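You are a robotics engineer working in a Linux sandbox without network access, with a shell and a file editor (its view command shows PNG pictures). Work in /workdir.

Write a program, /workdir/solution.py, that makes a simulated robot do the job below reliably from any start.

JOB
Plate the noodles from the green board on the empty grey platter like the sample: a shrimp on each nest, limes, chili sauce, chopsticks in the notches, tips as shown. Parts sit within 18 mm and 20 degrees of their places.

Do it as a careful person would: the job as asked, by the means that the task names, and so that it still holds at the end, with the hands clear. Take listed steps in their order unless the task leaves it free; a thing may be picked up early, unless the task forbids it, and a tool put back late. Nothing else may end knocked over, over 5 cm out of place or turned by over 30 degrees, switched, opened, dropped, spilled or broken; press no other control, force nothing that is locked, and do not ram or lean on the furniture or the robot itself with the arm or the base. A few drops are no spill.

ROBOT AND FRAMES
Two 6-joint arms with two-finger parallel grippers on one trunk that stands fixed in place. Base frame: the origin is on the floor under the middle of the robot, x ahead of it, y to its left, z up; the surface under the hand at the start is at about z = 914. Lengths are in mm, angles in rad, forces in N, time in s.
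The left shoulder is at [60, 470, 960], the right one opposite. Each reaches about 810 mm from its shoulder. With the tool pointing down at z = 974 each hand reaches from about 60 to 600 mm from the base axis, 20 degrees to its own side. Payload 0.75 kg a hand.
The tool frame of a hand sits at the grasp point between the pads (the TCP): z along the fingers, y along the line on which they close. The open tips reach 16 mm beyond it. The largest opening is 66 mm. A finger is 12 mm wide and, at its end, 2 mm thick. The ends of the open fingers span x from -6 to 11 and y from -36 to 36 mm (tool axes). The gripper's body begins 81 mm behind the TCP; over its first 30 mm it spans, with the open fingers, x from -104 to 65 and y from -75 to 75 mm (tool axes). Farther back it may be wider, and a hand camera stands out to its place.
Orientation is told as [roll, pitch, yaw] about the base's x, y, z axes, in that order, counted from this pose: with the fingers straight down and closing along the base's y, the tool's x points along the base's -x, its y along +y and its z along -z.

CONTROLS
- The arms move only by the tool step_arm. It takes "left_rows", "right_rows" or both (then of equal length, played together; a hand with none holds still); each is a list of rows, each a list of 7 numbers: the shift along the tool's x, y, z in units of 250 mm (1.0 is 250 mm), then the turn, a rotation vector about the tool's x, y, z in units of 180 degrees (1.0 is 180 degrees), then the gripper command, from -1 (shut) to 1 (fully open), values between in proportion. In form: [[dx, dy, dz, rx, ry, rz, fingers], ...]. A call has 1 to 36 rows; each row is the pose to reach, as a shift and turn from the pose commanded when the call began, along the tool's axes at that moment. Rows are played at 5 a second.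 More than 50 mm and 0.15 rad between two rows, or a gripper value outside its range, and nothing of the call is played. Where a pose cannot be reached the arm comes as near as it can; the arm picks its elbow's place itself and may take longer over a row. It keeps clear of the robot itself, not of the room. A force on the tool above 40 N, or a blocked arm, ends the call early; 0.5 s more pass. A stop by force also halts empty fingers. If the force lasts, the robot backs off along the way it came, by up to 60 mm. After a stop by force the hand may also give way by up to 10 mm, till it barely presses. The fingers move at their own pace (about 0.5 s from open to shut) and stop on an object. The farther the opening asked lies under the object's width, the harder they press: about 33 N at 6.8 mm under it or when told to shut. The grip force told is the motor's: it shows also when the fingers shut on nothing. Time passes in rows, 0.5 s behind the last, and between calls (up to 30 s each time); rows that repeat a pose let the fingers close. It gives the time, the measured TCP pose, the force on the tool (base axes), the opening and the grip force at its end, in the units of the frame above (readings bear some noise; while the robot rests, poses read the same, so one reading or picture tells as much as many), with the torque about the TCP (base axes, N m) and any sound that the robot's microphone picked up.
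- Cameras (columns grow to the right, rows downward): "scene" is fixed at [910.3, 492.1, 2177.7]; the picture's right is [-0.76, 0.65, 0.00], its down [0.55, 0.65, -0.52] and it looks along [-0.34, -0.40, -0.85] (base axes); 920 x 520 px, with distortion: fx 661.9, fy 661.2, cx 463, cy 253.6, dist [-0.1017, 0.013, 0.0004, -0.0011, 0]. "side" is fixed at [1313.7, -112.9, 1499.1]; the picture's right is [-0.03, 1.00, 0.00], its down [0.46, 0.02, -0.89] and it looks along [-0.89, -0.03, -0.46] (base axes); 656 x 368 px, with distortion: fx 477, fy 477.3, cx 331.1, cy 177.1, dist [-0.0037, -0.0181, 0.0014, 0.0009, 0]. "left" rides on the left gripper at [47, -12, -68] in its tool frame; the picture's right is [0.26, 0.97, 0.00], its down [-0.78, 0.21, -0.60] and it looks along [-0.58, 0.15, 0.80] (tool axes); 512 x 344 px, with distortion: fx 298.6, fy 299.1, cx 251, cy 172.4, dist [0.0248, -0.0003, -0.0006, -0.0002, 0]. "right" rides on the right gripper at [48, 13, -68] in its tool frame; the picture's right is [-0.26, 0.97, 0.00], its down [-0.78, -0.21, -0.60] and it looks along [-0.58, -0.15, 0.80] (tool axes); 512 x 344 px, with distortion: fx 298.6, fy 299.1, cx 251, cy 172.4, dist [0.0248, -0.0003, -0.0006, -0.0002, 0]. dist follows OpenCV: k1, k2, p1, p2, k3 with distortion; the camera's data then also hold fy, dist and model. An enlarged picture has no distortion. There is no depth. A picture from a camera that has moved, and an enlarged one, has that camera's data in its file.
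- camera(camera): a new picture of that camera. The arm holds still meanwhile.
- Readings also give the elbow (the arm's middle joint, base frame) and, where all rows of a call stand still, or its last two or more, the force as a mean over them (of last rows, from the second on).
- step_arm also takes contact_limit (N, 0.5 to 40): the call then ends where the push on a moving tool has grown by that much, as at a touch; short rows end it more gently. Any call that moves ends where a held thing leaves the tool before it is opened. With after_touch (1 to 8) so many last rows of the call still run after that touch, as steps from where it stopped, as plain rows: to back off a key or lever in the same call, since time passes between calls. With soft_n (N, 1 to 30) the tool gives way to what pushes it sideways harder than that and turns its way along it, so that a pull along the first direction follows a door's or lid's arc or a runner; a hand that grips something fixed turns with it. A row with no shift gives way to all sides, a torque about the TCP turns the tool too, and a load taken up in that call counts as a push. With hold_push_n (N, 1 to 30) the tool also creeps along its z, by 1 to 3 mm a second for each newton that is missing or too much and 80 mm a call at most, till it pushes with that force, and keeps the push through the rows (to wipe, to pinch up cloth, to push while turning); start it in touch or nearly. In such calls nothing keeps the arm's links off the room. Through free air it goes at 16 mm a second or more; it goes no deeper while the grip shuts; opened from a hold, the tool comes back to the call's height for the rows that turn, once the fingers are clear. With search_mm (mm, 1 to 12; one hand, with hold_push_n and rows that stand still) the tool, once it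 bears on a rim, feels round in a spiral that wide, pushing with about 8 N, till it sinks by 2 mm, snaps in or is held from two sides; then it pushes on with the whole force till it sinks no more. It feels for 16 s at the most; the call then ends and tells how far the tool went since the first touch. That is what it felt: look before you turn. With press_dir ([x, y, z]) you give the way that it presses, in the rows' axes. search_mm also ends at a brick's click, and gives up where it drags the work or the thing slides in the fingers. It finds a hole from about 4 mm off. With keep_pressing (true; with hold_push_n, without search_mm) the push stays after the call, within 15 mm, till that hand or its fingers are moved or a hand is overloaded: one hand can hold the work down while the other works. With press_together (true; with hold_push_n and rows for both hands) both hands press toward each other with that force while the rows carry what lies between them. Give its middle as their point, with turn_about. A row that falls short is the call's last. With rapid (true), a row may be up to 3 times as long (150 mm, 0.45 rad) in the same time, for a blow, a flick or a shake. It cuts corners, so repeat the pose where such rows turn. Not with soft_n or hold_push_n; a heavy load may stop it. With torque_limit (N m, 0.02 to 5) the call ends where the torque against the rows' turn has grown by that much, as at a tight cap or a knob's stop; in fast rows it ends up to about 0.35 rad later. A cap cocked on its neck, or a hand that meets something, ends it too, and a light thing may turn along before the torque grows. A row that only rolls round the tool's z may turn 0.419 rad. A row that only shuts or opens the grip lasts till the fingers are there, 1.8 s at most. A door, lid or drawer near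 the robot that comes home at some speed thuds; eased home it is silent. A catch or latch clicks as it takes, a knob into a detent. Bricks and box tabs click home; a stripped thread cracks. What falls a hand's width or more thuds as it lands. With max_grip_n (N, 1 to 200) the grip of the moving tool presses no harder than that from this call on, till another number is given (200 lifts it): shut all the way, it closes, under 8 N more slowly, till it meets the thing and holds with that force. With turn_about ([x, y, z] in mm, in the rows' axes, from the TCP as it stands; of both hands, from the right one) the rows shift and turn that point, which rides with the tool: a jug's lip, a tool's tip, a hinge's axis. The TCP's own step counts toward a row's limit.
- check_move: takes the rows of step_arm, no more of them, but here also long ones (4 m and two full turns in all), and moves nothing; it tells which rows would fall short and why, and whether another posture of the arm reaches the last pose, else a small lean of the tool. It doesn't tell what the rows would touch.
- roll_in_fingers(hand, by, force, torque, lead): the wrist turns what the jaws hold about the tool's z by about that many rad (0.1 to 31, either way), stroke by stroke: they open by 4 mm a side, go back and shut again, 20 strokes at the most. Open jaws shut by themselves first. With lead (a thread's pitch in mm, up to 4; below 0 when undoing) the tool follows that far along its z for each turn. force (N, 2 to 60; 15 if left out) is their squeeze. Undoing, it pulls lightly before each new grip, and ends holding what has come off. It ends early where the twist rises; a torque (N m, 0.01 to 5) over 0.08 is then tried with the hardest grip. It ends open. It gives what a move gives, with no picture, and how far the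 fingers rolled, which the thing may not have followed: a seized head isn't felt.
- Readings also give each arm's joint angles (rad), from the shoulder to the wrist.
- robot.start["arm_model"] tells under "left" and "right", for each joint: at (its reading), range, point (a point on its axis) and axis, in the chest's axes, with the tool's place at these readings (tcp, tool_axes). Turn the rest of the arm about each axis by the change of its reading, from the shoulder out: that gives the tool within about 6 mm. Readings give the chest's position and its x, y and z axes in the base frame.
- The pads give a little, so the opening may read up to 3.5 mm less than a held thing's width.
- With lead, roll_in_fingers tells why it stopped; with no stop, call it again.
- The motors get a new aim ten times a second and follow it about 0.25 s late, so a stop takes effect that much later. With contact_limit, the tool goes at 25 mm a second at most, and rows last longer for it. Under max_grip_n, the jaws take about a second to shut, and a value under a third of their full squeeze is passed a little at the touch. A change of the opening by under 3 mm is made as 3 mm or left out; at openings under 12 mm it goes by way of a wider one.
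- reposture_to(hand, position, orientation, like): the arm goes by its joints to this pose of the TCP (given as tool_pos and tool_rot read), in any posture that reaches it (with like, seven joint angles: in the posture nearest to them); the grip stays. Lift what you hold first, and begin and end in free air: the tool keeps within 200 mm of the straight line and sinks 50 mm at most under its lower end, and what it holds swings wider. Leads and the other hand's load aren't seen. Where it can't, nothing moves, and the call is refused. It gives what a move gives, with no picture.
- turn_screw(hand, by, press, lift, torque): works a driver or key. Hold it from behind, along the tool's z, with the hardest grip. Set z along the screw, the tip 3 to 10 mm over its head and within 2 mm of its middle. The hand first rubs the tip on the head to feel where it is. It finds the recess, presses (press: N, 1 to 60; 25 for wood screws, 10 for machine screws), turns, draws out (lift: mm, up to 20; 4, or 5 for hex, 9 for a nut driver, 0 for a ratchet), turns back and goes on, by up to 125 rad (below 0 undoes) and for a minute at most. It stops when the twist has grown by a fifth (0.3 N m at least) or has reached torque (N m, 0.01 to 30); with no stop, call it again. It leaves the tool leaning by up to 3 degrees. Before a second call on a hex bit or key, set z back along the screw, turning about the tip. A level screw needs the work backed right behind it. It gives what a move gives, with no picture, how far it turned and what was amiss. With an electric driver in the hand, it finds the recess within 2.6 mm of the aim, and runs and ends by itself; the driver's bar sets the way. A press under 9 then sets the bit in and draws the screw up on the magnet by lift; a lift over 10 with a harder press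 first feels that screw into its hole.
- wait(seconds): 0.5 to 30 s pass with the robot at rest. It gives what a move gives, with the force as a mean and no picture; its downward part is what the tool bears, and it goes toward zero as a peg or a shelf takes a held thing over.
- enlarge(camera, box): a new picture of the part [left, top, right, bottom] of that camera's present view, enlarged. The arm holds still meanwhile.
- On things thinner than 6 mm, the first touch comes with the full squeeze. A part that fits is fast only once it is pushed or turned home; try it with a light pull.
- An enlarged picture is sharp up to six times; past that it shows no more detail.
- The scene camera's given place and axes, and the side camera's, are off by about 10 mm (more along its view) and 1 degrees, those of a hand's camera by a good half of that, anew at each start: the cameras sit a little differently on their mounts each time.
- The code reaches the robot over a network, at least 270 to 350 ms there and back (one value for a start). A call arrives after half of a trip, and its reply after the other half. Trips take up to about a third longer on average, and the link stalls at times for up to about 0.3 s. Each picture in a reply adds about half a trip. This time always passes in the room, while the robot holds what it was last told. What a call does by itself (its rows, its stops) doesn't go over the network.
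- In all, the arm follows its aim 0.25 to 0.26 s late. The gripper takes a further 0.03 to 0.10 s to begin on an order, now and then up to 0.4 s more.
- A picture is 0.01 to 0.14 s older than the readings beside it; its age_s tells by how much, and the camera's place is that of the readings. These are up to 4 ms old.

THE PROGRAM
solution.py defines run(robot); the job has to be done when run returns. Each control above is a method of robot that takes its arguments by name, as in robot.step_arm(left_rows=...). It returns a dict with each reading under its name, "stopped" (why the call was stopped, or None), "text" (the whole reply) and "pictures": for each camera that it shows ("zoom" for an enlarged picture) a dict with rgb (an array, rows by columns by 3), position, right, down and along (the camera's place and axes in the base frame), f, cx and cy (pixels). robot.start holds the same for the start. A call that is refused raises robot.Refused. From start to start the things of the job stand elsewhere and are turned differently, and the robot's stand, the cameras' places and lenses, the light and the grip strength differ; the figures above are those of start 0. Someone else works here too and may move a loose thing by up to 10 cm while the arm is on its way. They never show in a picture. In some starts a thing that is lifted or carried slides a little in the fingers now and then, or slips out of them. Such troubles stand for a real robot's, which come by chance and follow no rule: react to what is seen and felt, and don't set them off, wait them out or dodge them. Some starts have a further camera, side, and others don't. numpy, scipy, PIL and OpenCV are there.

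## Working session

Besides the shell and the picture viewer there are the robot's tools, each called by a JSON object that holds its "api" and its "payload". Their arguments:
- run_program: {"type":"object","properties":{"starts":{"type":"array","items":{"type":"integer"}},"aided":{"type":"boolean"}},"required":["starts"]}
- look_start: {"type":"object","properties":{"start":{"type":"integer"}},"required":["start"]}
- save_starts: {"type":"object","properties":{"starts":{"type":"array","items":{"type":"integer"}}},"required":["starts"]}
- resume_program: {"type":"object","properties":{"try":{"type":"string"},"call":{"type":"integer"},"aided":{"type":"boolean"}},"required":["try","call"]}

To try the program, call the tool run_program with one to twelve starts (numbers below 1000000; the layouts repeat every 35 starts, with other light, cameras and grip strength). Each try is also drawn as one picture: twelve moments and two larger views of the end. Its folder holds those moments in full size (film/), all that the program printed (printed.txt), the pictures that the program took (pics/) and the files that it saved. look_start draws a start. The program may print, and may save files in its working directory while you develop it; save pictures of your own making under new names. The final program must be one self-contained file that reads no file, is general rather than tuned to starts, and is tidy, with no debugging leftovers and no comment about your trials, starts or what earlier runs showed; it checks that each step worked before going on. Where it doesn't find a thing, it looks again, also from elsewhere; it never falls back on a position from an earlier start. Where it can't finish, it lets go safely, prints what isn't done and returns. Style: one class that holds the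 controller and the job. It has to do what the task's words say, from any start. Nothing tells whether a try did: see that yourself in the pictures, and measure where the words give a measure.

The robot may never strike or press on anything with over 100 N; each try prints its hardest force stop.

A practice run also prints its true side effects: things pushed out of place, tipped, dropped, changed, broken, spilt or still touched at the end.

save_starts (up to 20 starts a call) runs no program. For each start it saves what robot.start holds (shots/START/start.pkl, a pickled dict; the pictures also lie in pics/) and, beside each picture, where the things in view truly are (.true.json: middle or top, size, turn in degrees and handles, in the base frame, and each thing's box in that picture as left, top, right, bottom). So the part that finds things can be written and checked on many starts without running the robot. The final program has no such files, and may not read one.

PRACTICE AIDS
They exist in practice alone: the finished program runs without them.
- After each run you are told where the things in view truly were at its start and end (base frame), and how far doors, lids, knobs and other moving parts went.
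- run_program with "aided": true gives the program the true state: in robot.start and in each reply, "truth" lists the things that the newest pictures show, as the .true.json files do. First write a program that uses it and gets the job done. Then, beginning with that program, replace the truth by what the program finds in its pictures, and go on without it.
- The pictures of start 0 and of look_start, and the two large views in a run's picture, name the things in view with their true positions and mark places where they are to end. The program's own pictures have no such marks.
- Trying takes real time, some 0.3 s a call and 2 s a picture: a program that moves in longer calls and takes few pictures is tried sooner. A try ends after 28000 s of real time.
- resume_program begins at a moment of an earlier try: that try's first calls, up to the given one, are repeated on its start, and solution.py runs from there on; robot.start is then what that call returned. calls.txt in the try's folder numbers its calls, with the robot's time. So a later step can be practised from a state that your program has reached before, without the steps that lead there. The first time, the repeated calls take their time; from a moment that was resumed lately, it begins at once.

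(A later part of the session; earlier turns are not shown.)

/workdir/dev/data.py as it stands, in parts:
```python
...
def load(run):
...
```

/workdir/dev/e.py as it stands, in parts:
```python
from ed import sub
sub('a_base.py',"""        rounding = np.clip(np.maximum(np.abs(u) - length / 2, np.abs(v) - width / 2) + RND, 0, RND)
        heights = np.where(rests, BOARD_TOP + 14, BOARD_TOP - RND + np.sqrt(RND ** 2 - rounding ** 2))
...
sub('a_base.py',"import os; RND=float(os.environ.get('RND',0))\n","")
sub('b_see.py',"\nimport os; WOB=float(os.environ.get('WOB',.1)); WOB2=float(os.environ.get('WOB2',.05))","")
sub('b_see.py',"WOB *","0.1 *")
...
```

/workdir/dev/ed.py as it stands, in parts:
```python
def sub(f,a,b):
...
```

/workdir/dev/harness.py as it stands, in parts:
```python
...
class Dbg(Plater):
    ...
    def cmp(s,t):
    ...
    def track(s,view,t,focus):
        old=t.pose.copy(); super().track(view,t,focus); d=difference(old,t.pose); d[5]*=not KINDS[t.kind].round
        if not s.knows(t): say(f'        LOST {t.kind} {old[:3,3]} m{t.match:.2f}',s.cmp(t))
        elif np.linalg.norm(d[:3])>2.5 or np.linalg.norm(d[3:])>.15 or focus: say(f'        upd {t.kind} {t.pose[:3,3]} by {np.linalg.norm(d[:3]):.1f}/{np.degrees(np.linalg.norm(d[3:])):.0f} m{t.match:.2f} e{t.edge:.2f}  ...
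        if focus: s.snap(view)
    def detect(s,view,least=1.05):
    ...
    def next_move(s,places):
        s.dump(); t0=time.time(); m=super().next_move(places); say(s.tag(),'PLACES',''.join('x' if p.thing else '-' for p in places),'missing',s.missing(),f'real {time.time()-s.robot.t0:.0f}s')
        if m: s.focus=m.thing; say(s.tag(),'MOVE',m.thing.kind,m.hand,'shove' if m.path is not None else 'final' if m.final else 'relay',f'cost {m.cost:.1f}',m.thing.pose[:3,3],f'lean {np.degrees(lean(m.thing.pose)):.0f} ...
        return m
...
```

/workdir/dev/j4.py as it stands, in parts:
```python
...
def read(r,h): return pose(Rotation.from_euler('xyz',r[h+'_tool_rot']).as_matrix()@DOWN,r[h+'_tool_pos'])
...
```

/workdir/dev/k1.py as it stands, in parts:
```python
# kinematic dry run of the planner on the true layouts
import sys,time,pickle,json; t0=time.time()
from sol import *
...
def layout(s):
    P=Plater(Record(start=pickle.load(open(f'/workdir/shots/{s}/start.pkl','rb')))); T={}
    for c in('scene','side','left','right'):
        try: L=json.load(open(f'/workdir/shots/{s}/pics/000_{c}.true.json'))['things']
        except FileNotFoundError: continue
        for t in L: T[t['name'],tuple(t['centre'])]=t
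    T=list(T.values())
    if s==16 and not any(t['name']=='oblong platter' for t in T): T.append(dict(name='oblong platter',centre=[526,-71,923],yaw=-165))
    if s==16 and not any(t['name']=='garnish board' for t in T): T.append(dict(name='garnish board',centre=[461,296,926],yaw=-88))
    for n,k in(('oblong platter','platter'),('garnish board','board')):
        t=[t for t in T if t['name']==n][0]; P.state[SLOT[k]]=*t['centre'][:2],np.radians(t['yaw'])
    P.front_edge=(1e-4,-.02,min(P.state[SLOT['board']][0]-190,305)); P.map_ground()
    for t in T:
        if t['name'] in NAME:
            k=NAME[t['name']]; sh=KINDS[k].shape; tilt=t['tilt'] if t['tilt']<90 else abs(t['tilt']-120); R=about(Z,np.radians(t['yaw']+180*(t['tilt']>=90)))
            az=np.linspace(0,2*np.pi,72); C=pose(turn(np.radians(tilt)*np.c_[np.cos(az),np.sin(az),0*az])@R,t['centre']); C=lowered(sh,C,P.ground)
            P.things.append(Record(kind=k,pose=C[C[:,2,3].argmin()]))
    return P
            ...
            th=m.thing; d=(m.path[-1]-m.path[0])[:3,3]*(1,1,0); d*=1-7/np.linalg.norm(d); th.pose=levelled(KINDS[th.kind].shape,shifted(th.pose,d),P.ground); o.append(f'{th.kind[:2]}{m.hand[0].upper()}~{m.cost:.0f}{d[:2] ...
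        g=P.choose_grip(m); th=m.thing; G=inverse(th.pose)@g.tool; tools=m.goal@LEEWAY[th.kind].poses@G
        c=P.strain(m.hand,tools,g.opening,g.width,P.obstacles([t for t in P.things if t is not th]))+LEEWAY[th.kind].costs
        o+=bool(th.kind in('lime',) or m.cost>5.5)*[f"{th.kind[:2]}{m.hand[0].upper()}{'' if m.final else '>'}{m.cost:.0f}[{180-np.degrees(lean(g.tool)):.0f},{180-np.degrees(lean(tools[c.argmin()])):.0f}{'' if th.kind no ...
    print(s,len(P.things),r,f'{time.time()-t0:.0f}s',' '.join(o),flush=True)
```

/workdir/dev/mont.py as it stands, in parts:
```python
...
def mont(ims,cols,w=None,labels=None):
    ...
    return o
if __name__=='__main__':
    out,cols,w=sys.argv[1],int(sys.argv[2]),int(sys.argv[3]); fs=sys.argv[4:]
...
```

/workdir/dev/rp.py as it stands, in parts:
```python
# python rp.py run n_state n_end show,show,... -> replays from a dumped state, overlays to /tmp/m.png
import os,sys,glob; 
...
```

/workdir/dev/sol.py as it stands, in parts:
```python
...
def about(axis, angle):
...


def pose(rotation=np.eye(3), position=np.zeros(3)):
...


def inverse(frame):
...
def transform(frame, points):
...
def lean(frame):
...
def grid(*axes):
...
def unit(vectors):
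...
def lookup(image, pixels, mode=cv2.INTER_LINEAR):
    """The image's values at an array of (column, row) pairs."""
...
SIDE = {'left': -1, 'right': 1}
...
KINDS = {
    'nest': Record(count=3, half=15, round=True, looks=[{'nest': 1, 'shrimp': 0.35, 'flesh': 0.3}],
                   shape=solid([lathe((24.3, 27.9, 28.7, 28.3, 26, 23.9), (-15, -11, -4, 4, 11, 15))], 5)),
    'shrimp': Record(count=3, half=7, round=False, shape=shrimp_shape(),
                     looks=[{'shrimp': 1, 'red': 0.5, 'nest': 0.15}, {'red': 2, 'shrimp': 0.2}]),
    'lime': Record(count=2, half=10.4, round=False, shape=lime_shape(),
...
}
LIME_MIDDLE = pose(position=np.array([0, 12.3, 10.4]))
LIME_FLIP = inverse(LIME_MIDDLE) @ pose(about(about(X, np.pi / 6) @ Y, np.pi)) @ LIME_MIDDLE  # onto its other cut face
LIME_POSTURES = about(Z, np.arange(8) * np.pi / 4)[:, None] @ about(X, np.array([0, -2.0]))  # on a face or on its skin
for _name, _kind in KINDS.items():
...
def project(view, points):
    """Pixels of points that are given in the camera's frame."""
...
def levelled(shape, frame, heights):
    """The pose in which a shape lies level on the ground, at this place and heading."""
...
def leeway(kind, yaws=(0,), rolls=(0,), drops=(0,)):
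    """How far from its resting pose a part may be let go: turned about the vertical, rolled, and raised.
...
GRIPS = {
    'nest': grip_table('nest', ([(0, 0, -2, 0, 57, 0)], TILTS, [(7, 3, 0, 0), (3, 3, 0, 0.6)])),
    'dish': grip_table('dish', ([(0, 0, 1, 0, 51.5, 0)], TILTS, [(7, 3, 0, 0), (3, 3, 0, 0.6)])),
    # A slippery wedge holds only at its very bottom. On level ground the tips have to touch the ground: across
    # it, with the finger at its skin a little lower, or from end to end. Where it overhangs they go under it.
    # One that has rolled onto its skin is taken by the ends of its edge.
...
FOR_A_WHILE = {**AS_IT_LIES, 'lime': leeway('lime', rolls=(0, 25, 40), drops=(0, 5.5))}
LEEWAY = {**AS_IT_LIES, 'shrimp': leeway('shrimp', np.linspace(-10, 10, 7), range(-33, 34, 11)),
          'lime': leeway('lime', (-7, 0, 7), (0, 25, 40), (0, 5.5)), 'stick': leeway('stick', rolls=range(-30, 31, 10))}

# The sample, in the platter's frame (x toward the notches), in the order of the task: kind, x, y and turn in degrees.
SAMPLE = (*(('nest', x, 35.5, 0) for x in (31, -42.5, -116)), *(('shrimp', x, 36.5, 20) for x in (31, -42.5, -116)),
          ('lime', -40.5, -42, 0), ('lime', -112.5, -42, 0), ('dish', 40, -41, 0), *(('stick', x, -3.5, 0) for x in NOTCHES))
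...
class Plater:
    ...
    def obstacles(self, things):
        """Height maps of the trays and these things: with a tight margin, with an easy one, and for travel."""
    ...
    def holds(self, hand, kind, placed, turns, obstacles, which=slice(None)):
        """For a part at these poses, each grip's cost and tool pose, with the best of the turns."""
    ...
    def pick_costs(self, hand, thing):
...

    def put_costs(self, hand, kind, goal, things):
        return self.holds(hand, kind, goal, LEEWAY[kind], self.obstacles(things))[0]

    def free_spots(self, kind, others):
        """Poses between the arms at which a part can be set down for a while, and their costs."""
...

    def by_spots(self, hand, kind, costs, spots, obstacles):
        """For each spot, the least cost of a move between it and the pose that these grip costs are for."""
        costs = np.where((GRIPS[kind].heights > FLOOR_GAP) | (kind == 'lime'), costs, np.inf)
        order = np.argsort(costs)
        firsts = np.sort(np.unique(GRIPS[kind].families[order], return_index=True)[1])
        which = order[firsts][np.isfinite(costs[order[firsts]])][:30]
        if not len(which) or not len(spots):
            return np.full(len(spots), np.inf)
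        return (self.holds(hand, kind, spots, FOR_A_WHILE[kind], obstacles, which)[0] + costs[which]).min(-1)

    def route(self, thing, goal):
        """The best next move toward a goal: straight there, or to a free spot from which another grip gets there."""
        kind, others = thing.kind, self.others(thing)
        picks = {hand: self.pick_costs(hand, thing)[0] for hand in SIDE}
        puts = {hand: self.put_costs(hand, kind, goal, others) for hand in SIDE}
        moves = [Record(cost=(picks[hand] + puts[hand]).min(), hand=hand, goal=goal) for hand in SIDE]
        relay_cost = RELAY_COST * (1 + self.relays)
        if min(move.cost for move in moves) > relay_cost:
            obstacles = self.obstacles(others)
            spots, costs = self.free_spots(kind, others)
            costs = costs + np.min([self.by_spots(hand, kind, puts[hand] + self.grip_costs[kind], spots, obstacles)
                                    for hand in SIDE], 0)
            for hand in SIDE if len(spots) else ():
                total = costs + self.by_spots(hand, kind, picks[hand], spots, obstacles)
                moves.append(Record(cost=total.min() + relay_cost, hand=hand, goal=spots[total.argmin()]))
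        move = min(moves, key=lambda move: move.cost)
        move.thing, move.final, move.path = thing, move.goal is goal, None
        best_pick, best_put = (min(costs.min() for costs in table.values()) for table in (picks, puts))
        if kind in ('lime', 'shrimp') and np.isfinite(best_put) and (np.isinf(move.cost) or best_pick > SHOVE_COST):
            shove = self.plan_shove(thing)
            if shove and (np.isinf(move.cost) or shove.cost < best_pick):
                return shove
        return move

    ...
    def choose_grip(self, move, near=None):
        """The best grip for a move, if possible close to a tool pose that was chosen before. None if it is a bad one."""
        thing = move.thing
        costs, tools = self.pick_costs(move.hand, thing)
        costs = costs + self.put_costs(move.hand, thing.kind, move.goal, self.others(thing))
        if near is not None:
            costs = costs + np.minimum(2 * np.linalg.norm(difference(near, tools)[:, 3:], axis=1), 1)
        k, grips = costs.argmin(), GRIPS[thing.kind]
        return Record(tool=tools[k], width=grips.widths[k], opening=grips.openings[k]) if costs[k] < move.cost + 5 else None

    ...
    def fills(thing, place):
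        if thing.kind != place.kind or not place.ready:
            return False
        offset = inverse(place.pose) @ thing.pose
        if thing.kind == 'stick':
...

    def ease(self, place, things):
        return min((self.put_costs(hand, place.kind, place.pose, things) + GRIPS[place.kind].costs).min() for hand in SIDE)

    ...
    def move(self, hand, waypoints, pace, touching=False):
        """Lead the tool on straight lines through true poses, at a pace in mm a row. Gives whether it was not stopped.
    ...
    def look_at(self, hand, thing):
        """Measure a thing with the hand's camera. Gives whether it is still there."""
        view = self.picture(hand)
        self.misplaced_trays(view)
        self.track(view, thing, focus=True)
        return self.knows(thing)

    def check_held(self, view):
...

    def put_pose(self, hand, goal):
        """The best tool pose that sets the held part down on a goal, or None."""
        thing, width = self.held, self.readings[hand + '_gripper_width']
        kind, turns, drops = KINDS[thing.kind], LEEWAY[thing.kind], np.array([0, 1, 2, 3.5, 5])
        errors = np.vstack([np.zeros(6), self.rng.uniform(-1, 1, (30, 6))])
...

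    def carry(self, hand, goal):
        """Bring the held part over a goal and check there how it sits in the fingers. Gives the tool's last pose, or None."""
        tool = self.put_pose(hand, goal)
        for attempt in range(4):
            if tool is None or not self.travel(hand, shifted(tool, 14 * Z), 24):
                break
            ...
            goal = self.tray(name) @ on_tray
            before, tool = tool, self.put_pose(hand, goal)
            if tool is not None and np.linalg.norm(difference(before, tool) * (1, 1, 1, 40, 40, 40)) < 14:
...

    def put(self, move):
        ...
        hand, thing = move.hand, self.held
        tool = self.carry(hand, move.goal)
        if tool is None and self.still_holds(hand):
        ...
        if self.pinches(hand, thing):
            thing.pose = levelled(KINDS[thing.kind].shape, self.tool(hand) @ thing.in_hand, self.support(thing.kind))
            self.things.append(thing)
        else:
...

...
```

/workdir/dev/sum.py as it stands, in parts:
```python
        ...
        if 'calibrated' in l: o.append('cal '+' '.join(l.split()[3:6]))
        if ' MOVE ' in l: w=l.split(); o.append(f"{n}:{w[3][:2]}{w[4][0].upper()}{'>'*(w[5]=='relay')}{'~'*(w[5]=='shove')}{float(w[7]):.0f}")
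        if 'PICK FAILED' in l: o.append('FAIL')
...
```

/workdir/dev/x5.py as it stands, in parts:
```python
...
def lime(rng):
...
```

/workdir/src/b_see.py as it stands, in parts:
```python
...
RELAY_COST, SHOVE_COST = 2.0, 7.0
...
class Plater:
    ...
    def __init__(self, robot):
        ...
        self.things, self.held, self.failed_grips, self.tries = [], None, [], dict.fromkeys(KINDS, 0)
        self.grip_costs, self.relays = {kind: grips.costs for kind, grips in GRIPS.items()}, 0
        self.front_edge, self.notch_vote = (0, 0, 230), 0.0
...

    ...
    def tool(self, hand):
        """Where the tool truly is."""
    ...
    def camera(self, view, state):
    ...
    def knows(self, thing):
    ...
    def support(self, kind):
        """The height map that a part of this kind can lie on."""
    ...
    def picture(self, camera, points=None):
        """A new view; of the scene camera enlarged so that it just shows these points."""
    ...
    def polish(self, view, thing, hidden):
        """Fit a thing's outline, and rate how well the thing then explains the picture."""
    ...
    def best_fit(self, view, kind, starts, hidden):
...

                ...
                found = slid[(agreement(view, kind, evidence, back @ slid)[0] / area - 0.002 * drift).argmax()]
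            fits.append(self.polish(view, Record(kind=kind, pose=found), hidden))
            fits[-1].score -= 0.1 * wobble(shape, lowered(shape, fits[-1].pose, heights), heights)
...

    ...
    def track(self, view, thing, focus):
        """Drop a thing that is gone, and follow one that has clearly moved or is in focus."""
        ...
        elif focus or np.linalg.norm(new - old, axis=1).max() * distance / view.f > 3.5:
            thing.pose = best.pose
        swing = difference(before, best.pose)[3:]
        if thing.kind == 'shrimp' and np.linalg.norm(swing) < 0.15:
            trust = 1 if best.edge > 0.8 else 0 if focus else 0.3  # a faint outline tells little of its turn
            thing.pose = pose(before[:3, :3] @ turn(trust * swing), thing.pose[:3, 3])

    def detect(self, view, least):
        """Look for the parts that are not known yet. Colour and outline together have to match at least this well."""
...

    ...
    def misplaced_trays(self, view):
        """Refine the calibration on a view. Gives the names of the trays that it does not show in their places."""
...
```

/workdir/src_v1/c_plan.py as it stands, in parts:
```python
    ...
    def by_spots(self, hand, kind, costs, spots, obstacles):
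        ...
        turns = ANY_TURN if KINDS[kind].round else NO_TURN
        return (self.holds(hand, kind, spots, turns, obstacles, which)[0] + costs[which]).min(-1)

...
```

```bash
cd /workdir/dev; export OMP_NUM_THREADS=1; cat > lf.py <<'E'
from sol import *
import pickle
from mont import mont
D=pickle.load(open('/tmp/hl.pkl','rb'))
up=np.array([0,np.cos(np.pi/3),np.sin(np.pi/3)]); N=np.array([0,-np.sin(np.pi/3),np.cos(np.pi/3)]); O=np.array([0,-12.3,-10.4])
for d in D:
    d['colour']=d['colour'].astype(np.float32); d['hidden']=np.unpackbits(d['hidden']).reshape(344,512)>0
    c=transform(d['placed'],(O+12*up)[None])[0]; d['cos']=-unit(c)@d['placed'][:3,:3]@N; d['scale']=d['f']/c[2]; d['view']=Record(f=d['f'],centre=d['centre'])
def patch(d):
    u,v=np.meshgrid(np.arange(-30,30,.25),np.arange(28,-3,-.25)); P=O+u[...,None]*X+v[...,None]*up
    px=project(d['view'],transform(d['placed'],P)); im=np.clip(128+300*(lookup(d['colour'],px)[...,2]-np.median(lookup(d['colour'],px)[60:100,80:160,2]))*2,0,255).astype(np.uint8)
    im=np.dstack([im]*3); im[lookup(d['hidden'].view(np.uint8),px,cv2.INTER_NEAREST)>0]=(80,0,0); return im
if __name__=='__main__':
    print(len(D),'flipped',sum(d['tilt']>90 for d in D),'cos hist',np.histogram([d['cos'] for d in D],np.arange(-.4,1.1,.2))[0])
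    S=[d for d in D if d['cos']>.25 and d['tilt']>90][:8]+[d for d in D if d['cos']>.25 and d['tilt']<90][::5][:34]
    cv2.imwrite('/tmp/m.png',mont([patch(d) for d in S],6,labels=[f"{d['run']}:{d['k']} t{d['tilt']} c{d['cos']:.2f} {d['phase'][0]}" for d in S]))
E
python lf.py
```

```text
286 flipped 10 cos hist [  6   4  66 107  33  12  54]
```

View /tmp/m.png

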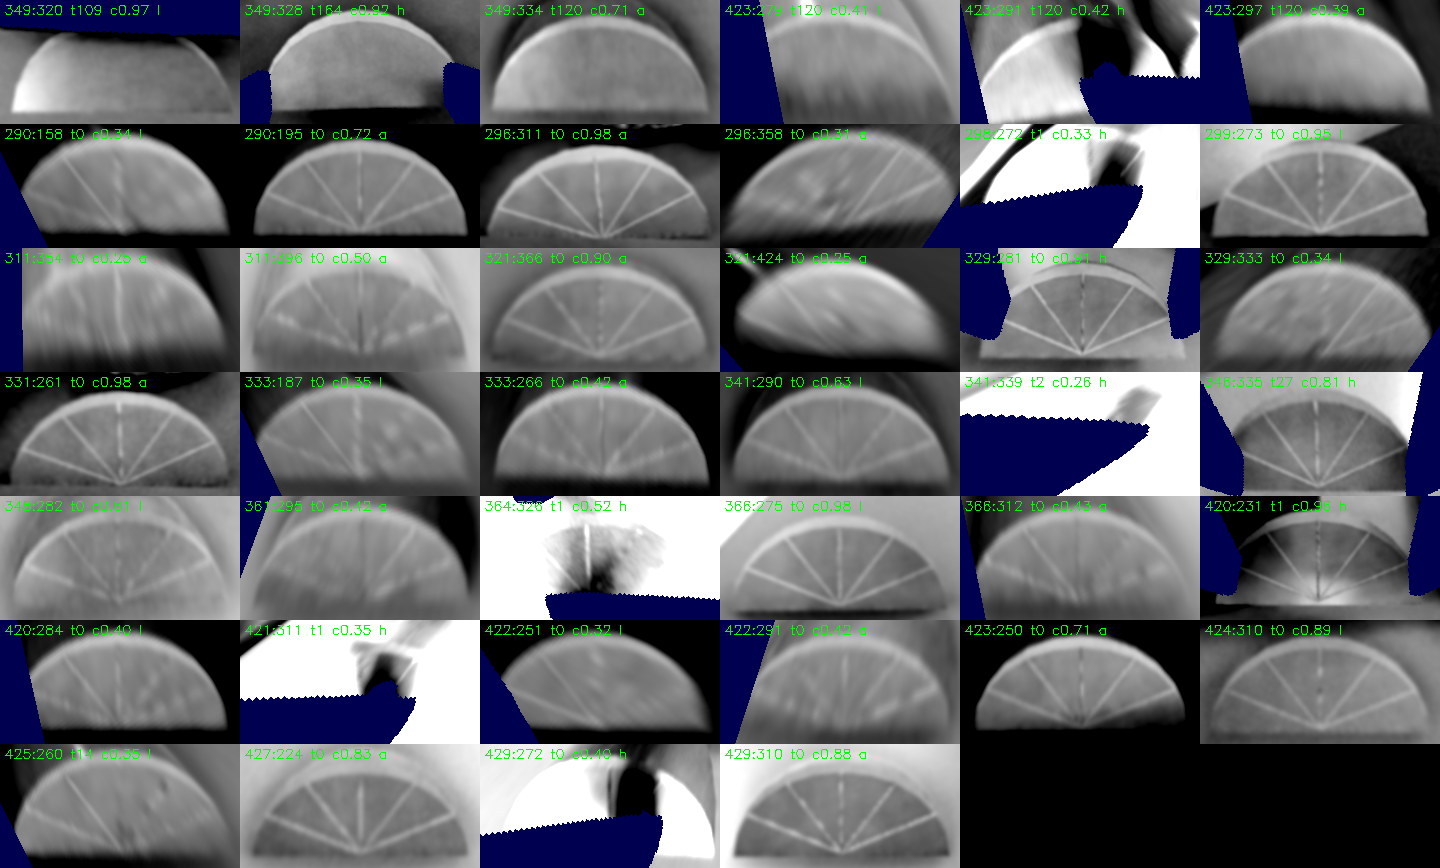

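```bash
cd /workdir/dev; export OMP_NUM_THREADS=1; cat > lg2.py <<'E'
from lf import *
def score(d,angles=(22,53,90,127,158),ch='b',side=1.3,rs=np.arange(6,17.1,1)):
    a=np.radians(angles); along=np.c_[np.cos(a),np.sin(a)]; across=along[:,::-1]*(-1,1)
    pts=rs[:,None,None,None]*along[:,None]+np.array([-side,0,side])[:,None]*across[:,None]
    pts=pts+grid(np.arange(-2.5,2.6,.5),np.arange(-2.5,2.6,.5))[:,None,None,None]
    px=project(d['view'],transform(d['placed'],O+pts@np.array([X,up])))
    c=lookup(d['colour'],px); I={'b':2*c[...,2]-c[...,1],'g':2*c[...,2],'c':-c[...,1],'r':2*c[...,2]+c[...,0]}[ch]
    seen=1-lookup(d['hidden'].view(np.uint8),px,cv2.INTER_NEAREST).max((0,-1)).astype(float)
    ridge=np.clip(np.minimum(I[...,1]-I[...,0],I[...,1]-I[...,2])*0+I[...,1]-(I[...,0]+I[...,2])/2,-.1,.1)
    return ((ridge*seen).sum((1,2))/max(seen.sum(),1)).max(),seen.mean()
if __name__=='__main__':
  np.set_printoptions(linewidth=200,suppress=True,precision=1)
  S=[d for d in D if d['phase']!='held' and d['cos']>.2 and d['e']>.5 and d['lean']<.6]
  for ch in 'bgcr':
    for d in S: d['s'],d['seen']=score(d,ch=ch); d['n']=score(d,(37,71,109,143),ch=ch)[0]
    print(ch,'flipped',[(round(d['cos'],2),round(1e3*d['s'])) for d in S if d['tilt']>90])
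    for lo,hi in((.2,.3),(.3,.4),(.4,.5),(.5,.7),(.7,1.1)):
        x=np.array([(d['s'],d['n']) for d in S if d['tilt']<90 and lo<=d['cos']<hi and d['seen']>.5])*1e3
        print('  cos',lo,len(x),np.percentile(x[:,0],(0,5,25,50)),'between',np.percentile(x[:,1],(50,100)))
E
python lg2.py
```

```text
b flipped [(np.float64(0.71), 5), (np.float64(0.21), 2), (np.float64(0.41), 8), (np.float64(0.39), 2)]
  cos 0.2 41 [23.3 26.2 33.4 38.5] between [15.5 26. ]
  cos 0.3 38 [36.4 45.7 58.4 65.2] between [20.  31.9]
  cos 0.4 16 [68.5 69.6 79.2 86.7] between [25.6 33.8]
  cos 0.5 12 [92.8 93.8 97.4 98.7] between [22.4 24.4]
  cos 0.7 41 [ 72.9  85.2  99.5 100. ] between [ 8.6 26.8]
g flipped [(np.float64(0.71), 8), (np.float64(0.21), 3), (np.float64(0.41), 3), (np.float64(0.39), 8)]
  cos 0.2 41 [ 3.7  5.7  9.9 18.3] between [10.1 16.2]
  cos 0.3 38 [10.4 12.5 22.3 26.5] between [11.4 18.8]
  cos 0.4 16 [13.6 20.3 24.9 29.1] between [14.3 21.5]
  cos 0.5 12 [26.9 27.8 32.4 35.4] between [15.4 18.4]
  cos 0.7 41 [28.7 35.6 54.4 63.7] between [13.9 22.9]
c flipped [(np.float64(0.71), 5), (np.float64(0.21), 1), (np.float64(0.41), 4), (np.float64(0.39), 0)]
  cos 0.2 41 [18.  22.5 26.1 33. ] between [ 9.3 20.6]
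  cos 0.3 38 [33.9 35.3 52.7 57.3] between [14.5 23.5]
  cos 0.4 16 [62.6 62.7 70.3 75.4] between [17.2 21.7]
  cos 0.5 12 [84.5 85.9 88.5 96.3] between [15.8 27.2]
  cos 0.7 41 [ 77.3  90.1 100.  100. ] between [ 8.8 26.3]
r flipped [(np.float64(0.71), 2), (np.float64(0.21), 2), (np.float64(0.41), 4), (np.float64(0.39), 6)]
  cos 0.2 41 [ 4.1  5.1 10.3 21.5] between [ 9.2 18.8]
  cos 0.3 38 [10.6 16.  25.5 33.9] between [11.9 21.4]
  cos 0.4 16 [19.5 25.9 31.8 40.5] between [14.5 25.7]
  cos 0.5 12 [36.3 39.  46.5 54.7] between [15.8 24.4]
  cos 0.7 41 [43.4 61.3 77.3 87.1] between [14.5 24.7]
```

```bash
cd /workdir/dev; export OMP_NUM_THREADS=1; python - <<'E'
from ed import sub
sub('a_base.py','''LIME_MIDDLE = pose(position=np.array([0, 12.3, 10.4]))
LIME_FLIP = inverse(LIME_MIDDLE) @ pose(about(about(X, np.pi / 6) @ Y, np.pi)) @ LIME_MIDDLE  # onto its other cut face
''','''LIME_EDGE = pose(position=np.array([0, -12.3, -10.4]))
LIME_FLIP = LIME_EDGE @ pose(about(about(X, np.pi / 6) @ Y, np.pi)) @ inverse(LIME_EDGE)  # onto its other cut face
LIME_FACE = LIME_EDGE @ pose(about(X, np.pi / 3))  # the upper cut face, with points on and beside its white lines
LIME_LINES = transform(pose(about(Z, np.radians([22, 53, 90, 127, 158]))), grid(range(6, 18), (-1.3, 0, 1.3), (0,)))
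''')
sub('a_grip.py','''
# The sample, in''','''# A lime on its wrong face is rolled over its edge and let go with its skin raised. That takes a grip from the skin's side.
TURN_OVER = leeway('lime', rolls=(-20, -30, -40), drops=(2, 4))
TURN_OVER.poses = TURN_OVER.poses @ LIME_FLIP
TURNING_COSTS = np.where(lean(TURN_OVER.poses[2] @ GRIPS['lime'].tools) > np.pi - 0.9, 12, np.inf)

# The sample, in''')
sub('b_see.py',"fits.append(self.polish(view, Record(kind=kind, pose=found), hidden))","fits.append(self.polish(view, Record(kind=kind, pose=found, overturned=False), hidden))")
sub('b_see.py','''            thing.pose = best.pose
        swing =''','''            thing.pose = best.pose
            if focus and thing.kind == 'lime' and lean(thing.pose) < 0.7:
                self.check_face(view, thing, hidden)
        swing =''')
sub('b_see.py','''    def detect(self, view, least):''','''    def check_face(self, view, lime, hidden):
        """Note whether a lime shows its plain cut face, where the sample shows the one with white lines."""
        face, shifts = inverse(view.pose) @ lime.pose @ LIME_FACE, grid(*[np.linspace(-2.5, 2.5, 11)] * 2, (0,))
        pixels = project(view, transform(face, LIME_LINES.reshape(-1, 3, 3) + shifts[:, None, None]))
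        clear = ~lookup(hidden.view(np.uint8), pixels, cv2.INTER_NEAREST).any((0, 2))
        facing = -unit(face[:3, 3]) @ face[:3, 2]
        if facing > 0.22 and clear.mean() > 0.5 and self.turnovers < 5:
            whiter = lookup(view.colour, pixels[:, clear])[..., 1] @ (0.5, -1, 0.5)
            lime.lines = whiter.clip(-0.1, 0.1).mean(1).max(), facing
            lime.overturned = whiter.clip(-0.1, 0.1).mean(1).max() < 0.035 * facing

    def detect(self, view, least):''')
sub('b_see.py',"self.grip_costs, self.relays = {kind: grips.costs for kind, grips in GRIPS.items()}, 0","self.grip_costs, self.relays, self.turnovers = {kind: grips.costs for kind, grips in GRIPS.items()}, 0, 0")
sub('c_plan.py','''    def put_costs(self, hand, kind, goal, things):
        return self.holds(hand, kind, goal, LEEWAY[kind], self.obstacles(things))[0]
''','''    def put_costs(self, hand, kind, goal, turns, things):
        return self.holds(hand, kind, goal, turns, self.obstacles(things))[0]
''')
sub('c_plan.py',"def by_spots(self, hand, kind, costs, spots, obstacles):","def by_spots(self, hand, kind, costs, spots, turns, obstacles):")
sub('c_plan.py',"spots, FOR_A_WHILE[kind], obstacles, which)[0]","spots, turns, obstacles, which)[0]")
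s=open('/workdir/src/c_plan.py').read()
a=s.index("    def route(self"); b=s.index("        move = min(moves, key=lambda move: move.cost)\n")
s=s[:a]+'''    def spot_moves(self, thing, picks, puts, turn_over=False):
        """Each hand's best move of a thing to a free spot, from which it goes on with the grips that puts rates."""
        kind, others = thing.kind, self.others(thing)
        (spots, costs), obstacles = self.free_spots(kind, others), self.obstacles(others)
        costs = costs + np.min([self.by_spots(hand, kind, puts[hand] + self.grip_costs[kind], spots, FOR_A_WHILE[kind], obstacles)
                                for hand in SIDE], 0)
        planned, allowed = (TURN_OVER, TURN_OVER) if turn_over else (FOR_A_WHILE[kind], LEEWAY[kind])
        totals = {hand: costs + self.by_spots(hand, kind, picks[hand], spots, planned, obstacles) for hand in SIDE}
        return [Record(cost=total.min() + RELAY_COST * (1 + self.relays), hand=hand, goal=spots[total.argmin()], turns=allowed)
                for hand, total in totals.items() if len(spots)]

    def route(self, thing, goal):
        """The best next move toward a goal: straight there, or to a free spot from which another grip gets there."""
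        kind, others = thing.kind, self.others(thing)
        picks = {hand: self.pick_costs(hand, thing)[0] for hand in SIDE}
        puts = {hand: self.put_costs(hand, kind, goal, LEEWAY[kind], others) for hand in SIDE}
        moves = [Record(cost=np.inf if thing.overturned else (picks[hand] + puts[hand]).min(), hand=hand, goal=goal,
                        turns=LEEWAY[kind]) for hand in SIDE]
        if thing.overturned:
            moves += self.spot_moves(thing, picks, puts, turn_over=True)
            moves += self.spot_moves(thing, picks, dict.fromkeys(SIDE, TURNING_COSTS))
        elif min(move.cost for move in moves) > RELAY_COST * (1 + self.relays):
            moves += self.spot_moves(thing, picks, puts)
'''+s[b:]
open('/workdir/src/c_plan.py','w').write(s)
sub('c_plan.py',"self.put_costs(move.hand, thing.kind, move.goal, self.others(thing))","self.put_costs(move.hand, thing.kind, move.goal, move.turns, self.others(thing))")
sub('c_plan.py',"if thing.kind != place.kind or not place.ready:","if thing.kind != place.kind or thing.overturned or not place.ready:")
sub('c_plan.py','''        return min((self.put_costs(hand, place.kind, place.pose, things) + GRIPS[place.kind].costs).min() for hand in SIDE)''',
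'''        costs = [self.put_costs(hand, place.kind, place.pose, LEEWAY[place.kind], things) for hand in SIDE]
        return np.min(costs + GRIPS[place.kind].costs)''')
sub('e_job.py','''        """Measure a thing with the hand's camera. Gives whether it is still there."""
        view = self.picture(hand)
        self.misplaced_trays(view)
        self.track(view, thing, focus=True)
        return self.knows(thing)
''','''        """Measure a thing with the hand's camera. Gives whether it is still there, and the same way up as thought."""
        view, overturned = self.picture(hand), thing.overturned
        self.misplaced_trays(view)
        self.track(view, thing, focus=True)
        return self.knows(thing) and thing.overturned == overturned
''')
sub('e_job.py',"def put_pose(self, hand, goal):","def put_pose(self, hand, goal, turns):")
sub('e_job.py',"kind, turns, drops = KINDS[thing.kind], LEEWAY[thing.kind], np.array","kind, drops = KINDS[thing.kind], np.array")
sub('e_job.py',"def carry(self, hand, goal):","def carry(self, hand, goal, turns):")
sub('e_job.py',"        tool = self.put_pose(hand, goal)\n","        tool = self.put_pose(hand, goal, turns)\n")
sub('e_job.py',"before, tool = tool, self.put_pose(hand, goal)","before, tool = tool, self.put_pose(hand, goal, turns)")
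sub('e_job.py',"tool = self.carry(hand, move.goal)","tool = self.carry(hand, move.goal, move.turns)")
sub('e_job.py','''            thing.pose = levelled(KINDS[thing.kind].shape, self.tool(hand) @ thing.in_hand, self.support(thing.kind))
''','''            landing = self.tool(hand) @ thing.in_hand
            if thing.overturned and lean(landing @ LIME_FLIP) < lean(landing):
                landing, thing.overturned, self.turnovers = landing @ LIME_FLIP, False, self.turnovers + 1
            thing.pose = levelled(KINDS[thing.kind].shape, landing, self.support(thing.kind))
''')
sub('/workdir/dev/harness.py',"e{t.edge:.2f} {s.cmp(t)}')\n        if focus","e{t.edge:.2f} {s.cmp(t)}',*(['lines',np.round(t.__dict__.pop('lines'),3).tolist(),'OVERTURNED'*int(t.overturned)] if hasattr(t,'lines') else []))\n        if focus")
sub('/workdir/dev/harness.py',"'final' if m.final else 'relay'","'final' if m.final else 'flip' if m.turns is TURN_OVER else 'relay'")
sub('/workdir/dev/sum.py',"{'~'*(w[5]=='shove')}","{'~'*(w[5]=='shove')}{'^'*(w[5]=='flip')}")
sub('/workdir/dev/k1.py',"Record(kind=k,pose=C[C[:,2,3].argmin()])","Record(kind=k,pose=C[C[:,2,3].argmin()],overturned=k=='lime' and (t['tilt']>=90 or 'FLIP' in os.environ))")
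sub('/workdir/dev/k1.py',"import sys,time","import os,sys,time")
sub('/workdir/dev/k1.py',"tools=m.goal@LEEWAY[th.kind].poses@G","tools=m.goal@m.turns.poses@G")
sub('/workdir/dev/k1.py',"+LEEWAY[th.kind].costs","+m.turns.costs")
sub('/workdir/dev/k1.py',"{'' if m.final else '>'}","{'' if m.final else '^' if m.turns is TURN_OVER else '>'}")
sub('/workdir/dev/k1.py',"th.pose=m.goal\n","th.pose=m.goal; th.overturned&=m.turns is not TURN_OVER\n")
E
./mk.sh; python - <<'E'
from sol import *
G=GRIPS['lime']; k=np.isfinite(TURNING_COSTS); print(k.sum(),set(zip(G.widths[k],G.heights[k].round(1),(180-np.degrees(lean(G.tools[k]))).round()))); print(TURN_OVER.costs.round(1), np.degrees(lean(TURN_OVER.poses)).round())
old=pose(position=np.array([0,12.3,10.4])); print(np.abs(inverse(old)@pose(about(about(X,np.pi/6)@Y,np.pi))@old-LIME_FLIP).max(), LIME_LINES.shape)
E
(python k1.py 3 34 > /tmp/a.txt &  FLIP=1 python k1.py 2 9 16 > /tmp/b.txt; wait); cat /tmp/a.txt /tmp/b.txt
```

```text
12 {(np.float64(52.0), np.float64(-4.0), np.float64(48.0)), (np.float64(52.0), np.float64(1.3), np.float64(48.0)), (np.float64(52.0), np.float64(-4.0), np.float64(40.0)), (np.float64(52.0), np.float64(-2.5), np.float64(40.0)), (np.float64(52.0), np.float64(1.3), np.float64(40.0)), (np.float64(52.0), np.float64(-2.5), np.float64(48.0))}
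[ 3.2  3.6  6.6  7.  11.5 11.9] [100. 100.  90.  90.  80.  80.]
0.0 (5, 36, 3)
import 1.528597354888916 {'nest': 52, 'dish': 52, 'lime': 372, 'shrimp': 520, 'stick': 936}
3 11 18 58s liL5[2,32,w52] liL>17[0,0,w52] liL^17[48,42,w52] liL1[8,8,w22] stL>7[24,24] stL>6[24,24]
34 11 22 84s liL>3[11,11,w22] liR0[8,8,w22] liL~12[12. 22.]t32 liL^16[48,42,w52] liR0[8,8,w22]
import 1.845541000366211 {'nest': 52, 'dish': 52, 'lime': 372, 'shrimp': 520, 'stick': 936}
2 11 21 61s liL^17[40,50,w52] liR1[18,18,w22] liL>36[41,41,w22] liR^14[40,50,w52] liR0[8,8,w22]
9 11 21 69s liL~11[-60.   0.]t32 liL^15[40,50,w52] liR0[11,11,w22] liL>18[16,16,w52] liR^15[48,42,w52] liR0[8,8,w22]
16 11 29 97s neL>7[0,0] shL>13[0,0,w44] shR10[48,55,w44] shL>7[0,0,w44] liL>17[8,8,w22] liL>17[8,8,w22] liL>17[8,8,w22] liL>17[8,8,w22] liL>17[8,8,w22] liL>17[8,8,w22] liL>17[8,8,w22] liL>17[8,8,w22] liL>17[8,8,w22] liL>17[8,8,w22] liL>17[8,8,w22] liL>17[8,8,w22] liL>17[8,8,w22] liL>17[8,8,w22] liL>17[8,8,w22] liL>17[8,8,w22] liL>17[8,8,w22] liL>17[8,8,w22]
```

```bash
cd /workdir; ls; wc -l src/*.py; ls dev | head -100
```

```text
dev
pics
runs
shots
solution.py
src
src_v1
src_v2
src_v3
src_v4
src_v5
src_v6
start0
  525 src/a_base.py
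  103 src/a_grip.py
  410 src/b_see.py
  212 src/c_plan.py
  148 src/d_move.py
  250 src/e_job.py
 1648 total
__pycache__
a.png
b.png
b1.pkl
b1.py
b2.py
bm.py
c.png
c1.pkl
c1.py
c2.pkl
c2.py
c3.py
c4.py
d.png
data.py
dbg.txt
dr.py
e.py
ed.py
f.sh
f1.pkl
f1.py
f2.py
feat.py
ff.py
harness.py
hb.py
he.py
hl.py
hs.py
j1.py
j2.py
j3.py
j4.py
j5.pkl
j5.py
k1.py
k2.py
k3.py
k4.py
k5.py
kin.py
lf.py
lg.py
lg2.py
lm.py
m1.pkl
m1.py
m2.py
m3.py
m4.pkl
m4.py
m5.py
m6.pkl
m6.py
m7.py
m8.py
m8_0.pkl
m8_0.png
m8_12.pkl
m8_12.png
m8_20.pkl
m8_20.png
m8_28.pkl
m8_28.png
m8_3.pkl
m8_3.png
m8_31.pkl
m8_31.png
m8_7.pkl
m8_7.png
m8_9.pkl
m8_9.png
m9.py
mem.py
mk.sh
mont.py
nw.py
o0.txt
o1.txt
prof
pv.py
q.py
rec.py
replay.py
rl.py
rp.py
s1.py
s2.py
s3.py
s4.py
s5.py
s6.py
s6_0.png
s6_31.png
s6_7.png
s7.py
sc0.png
sc12.png
```

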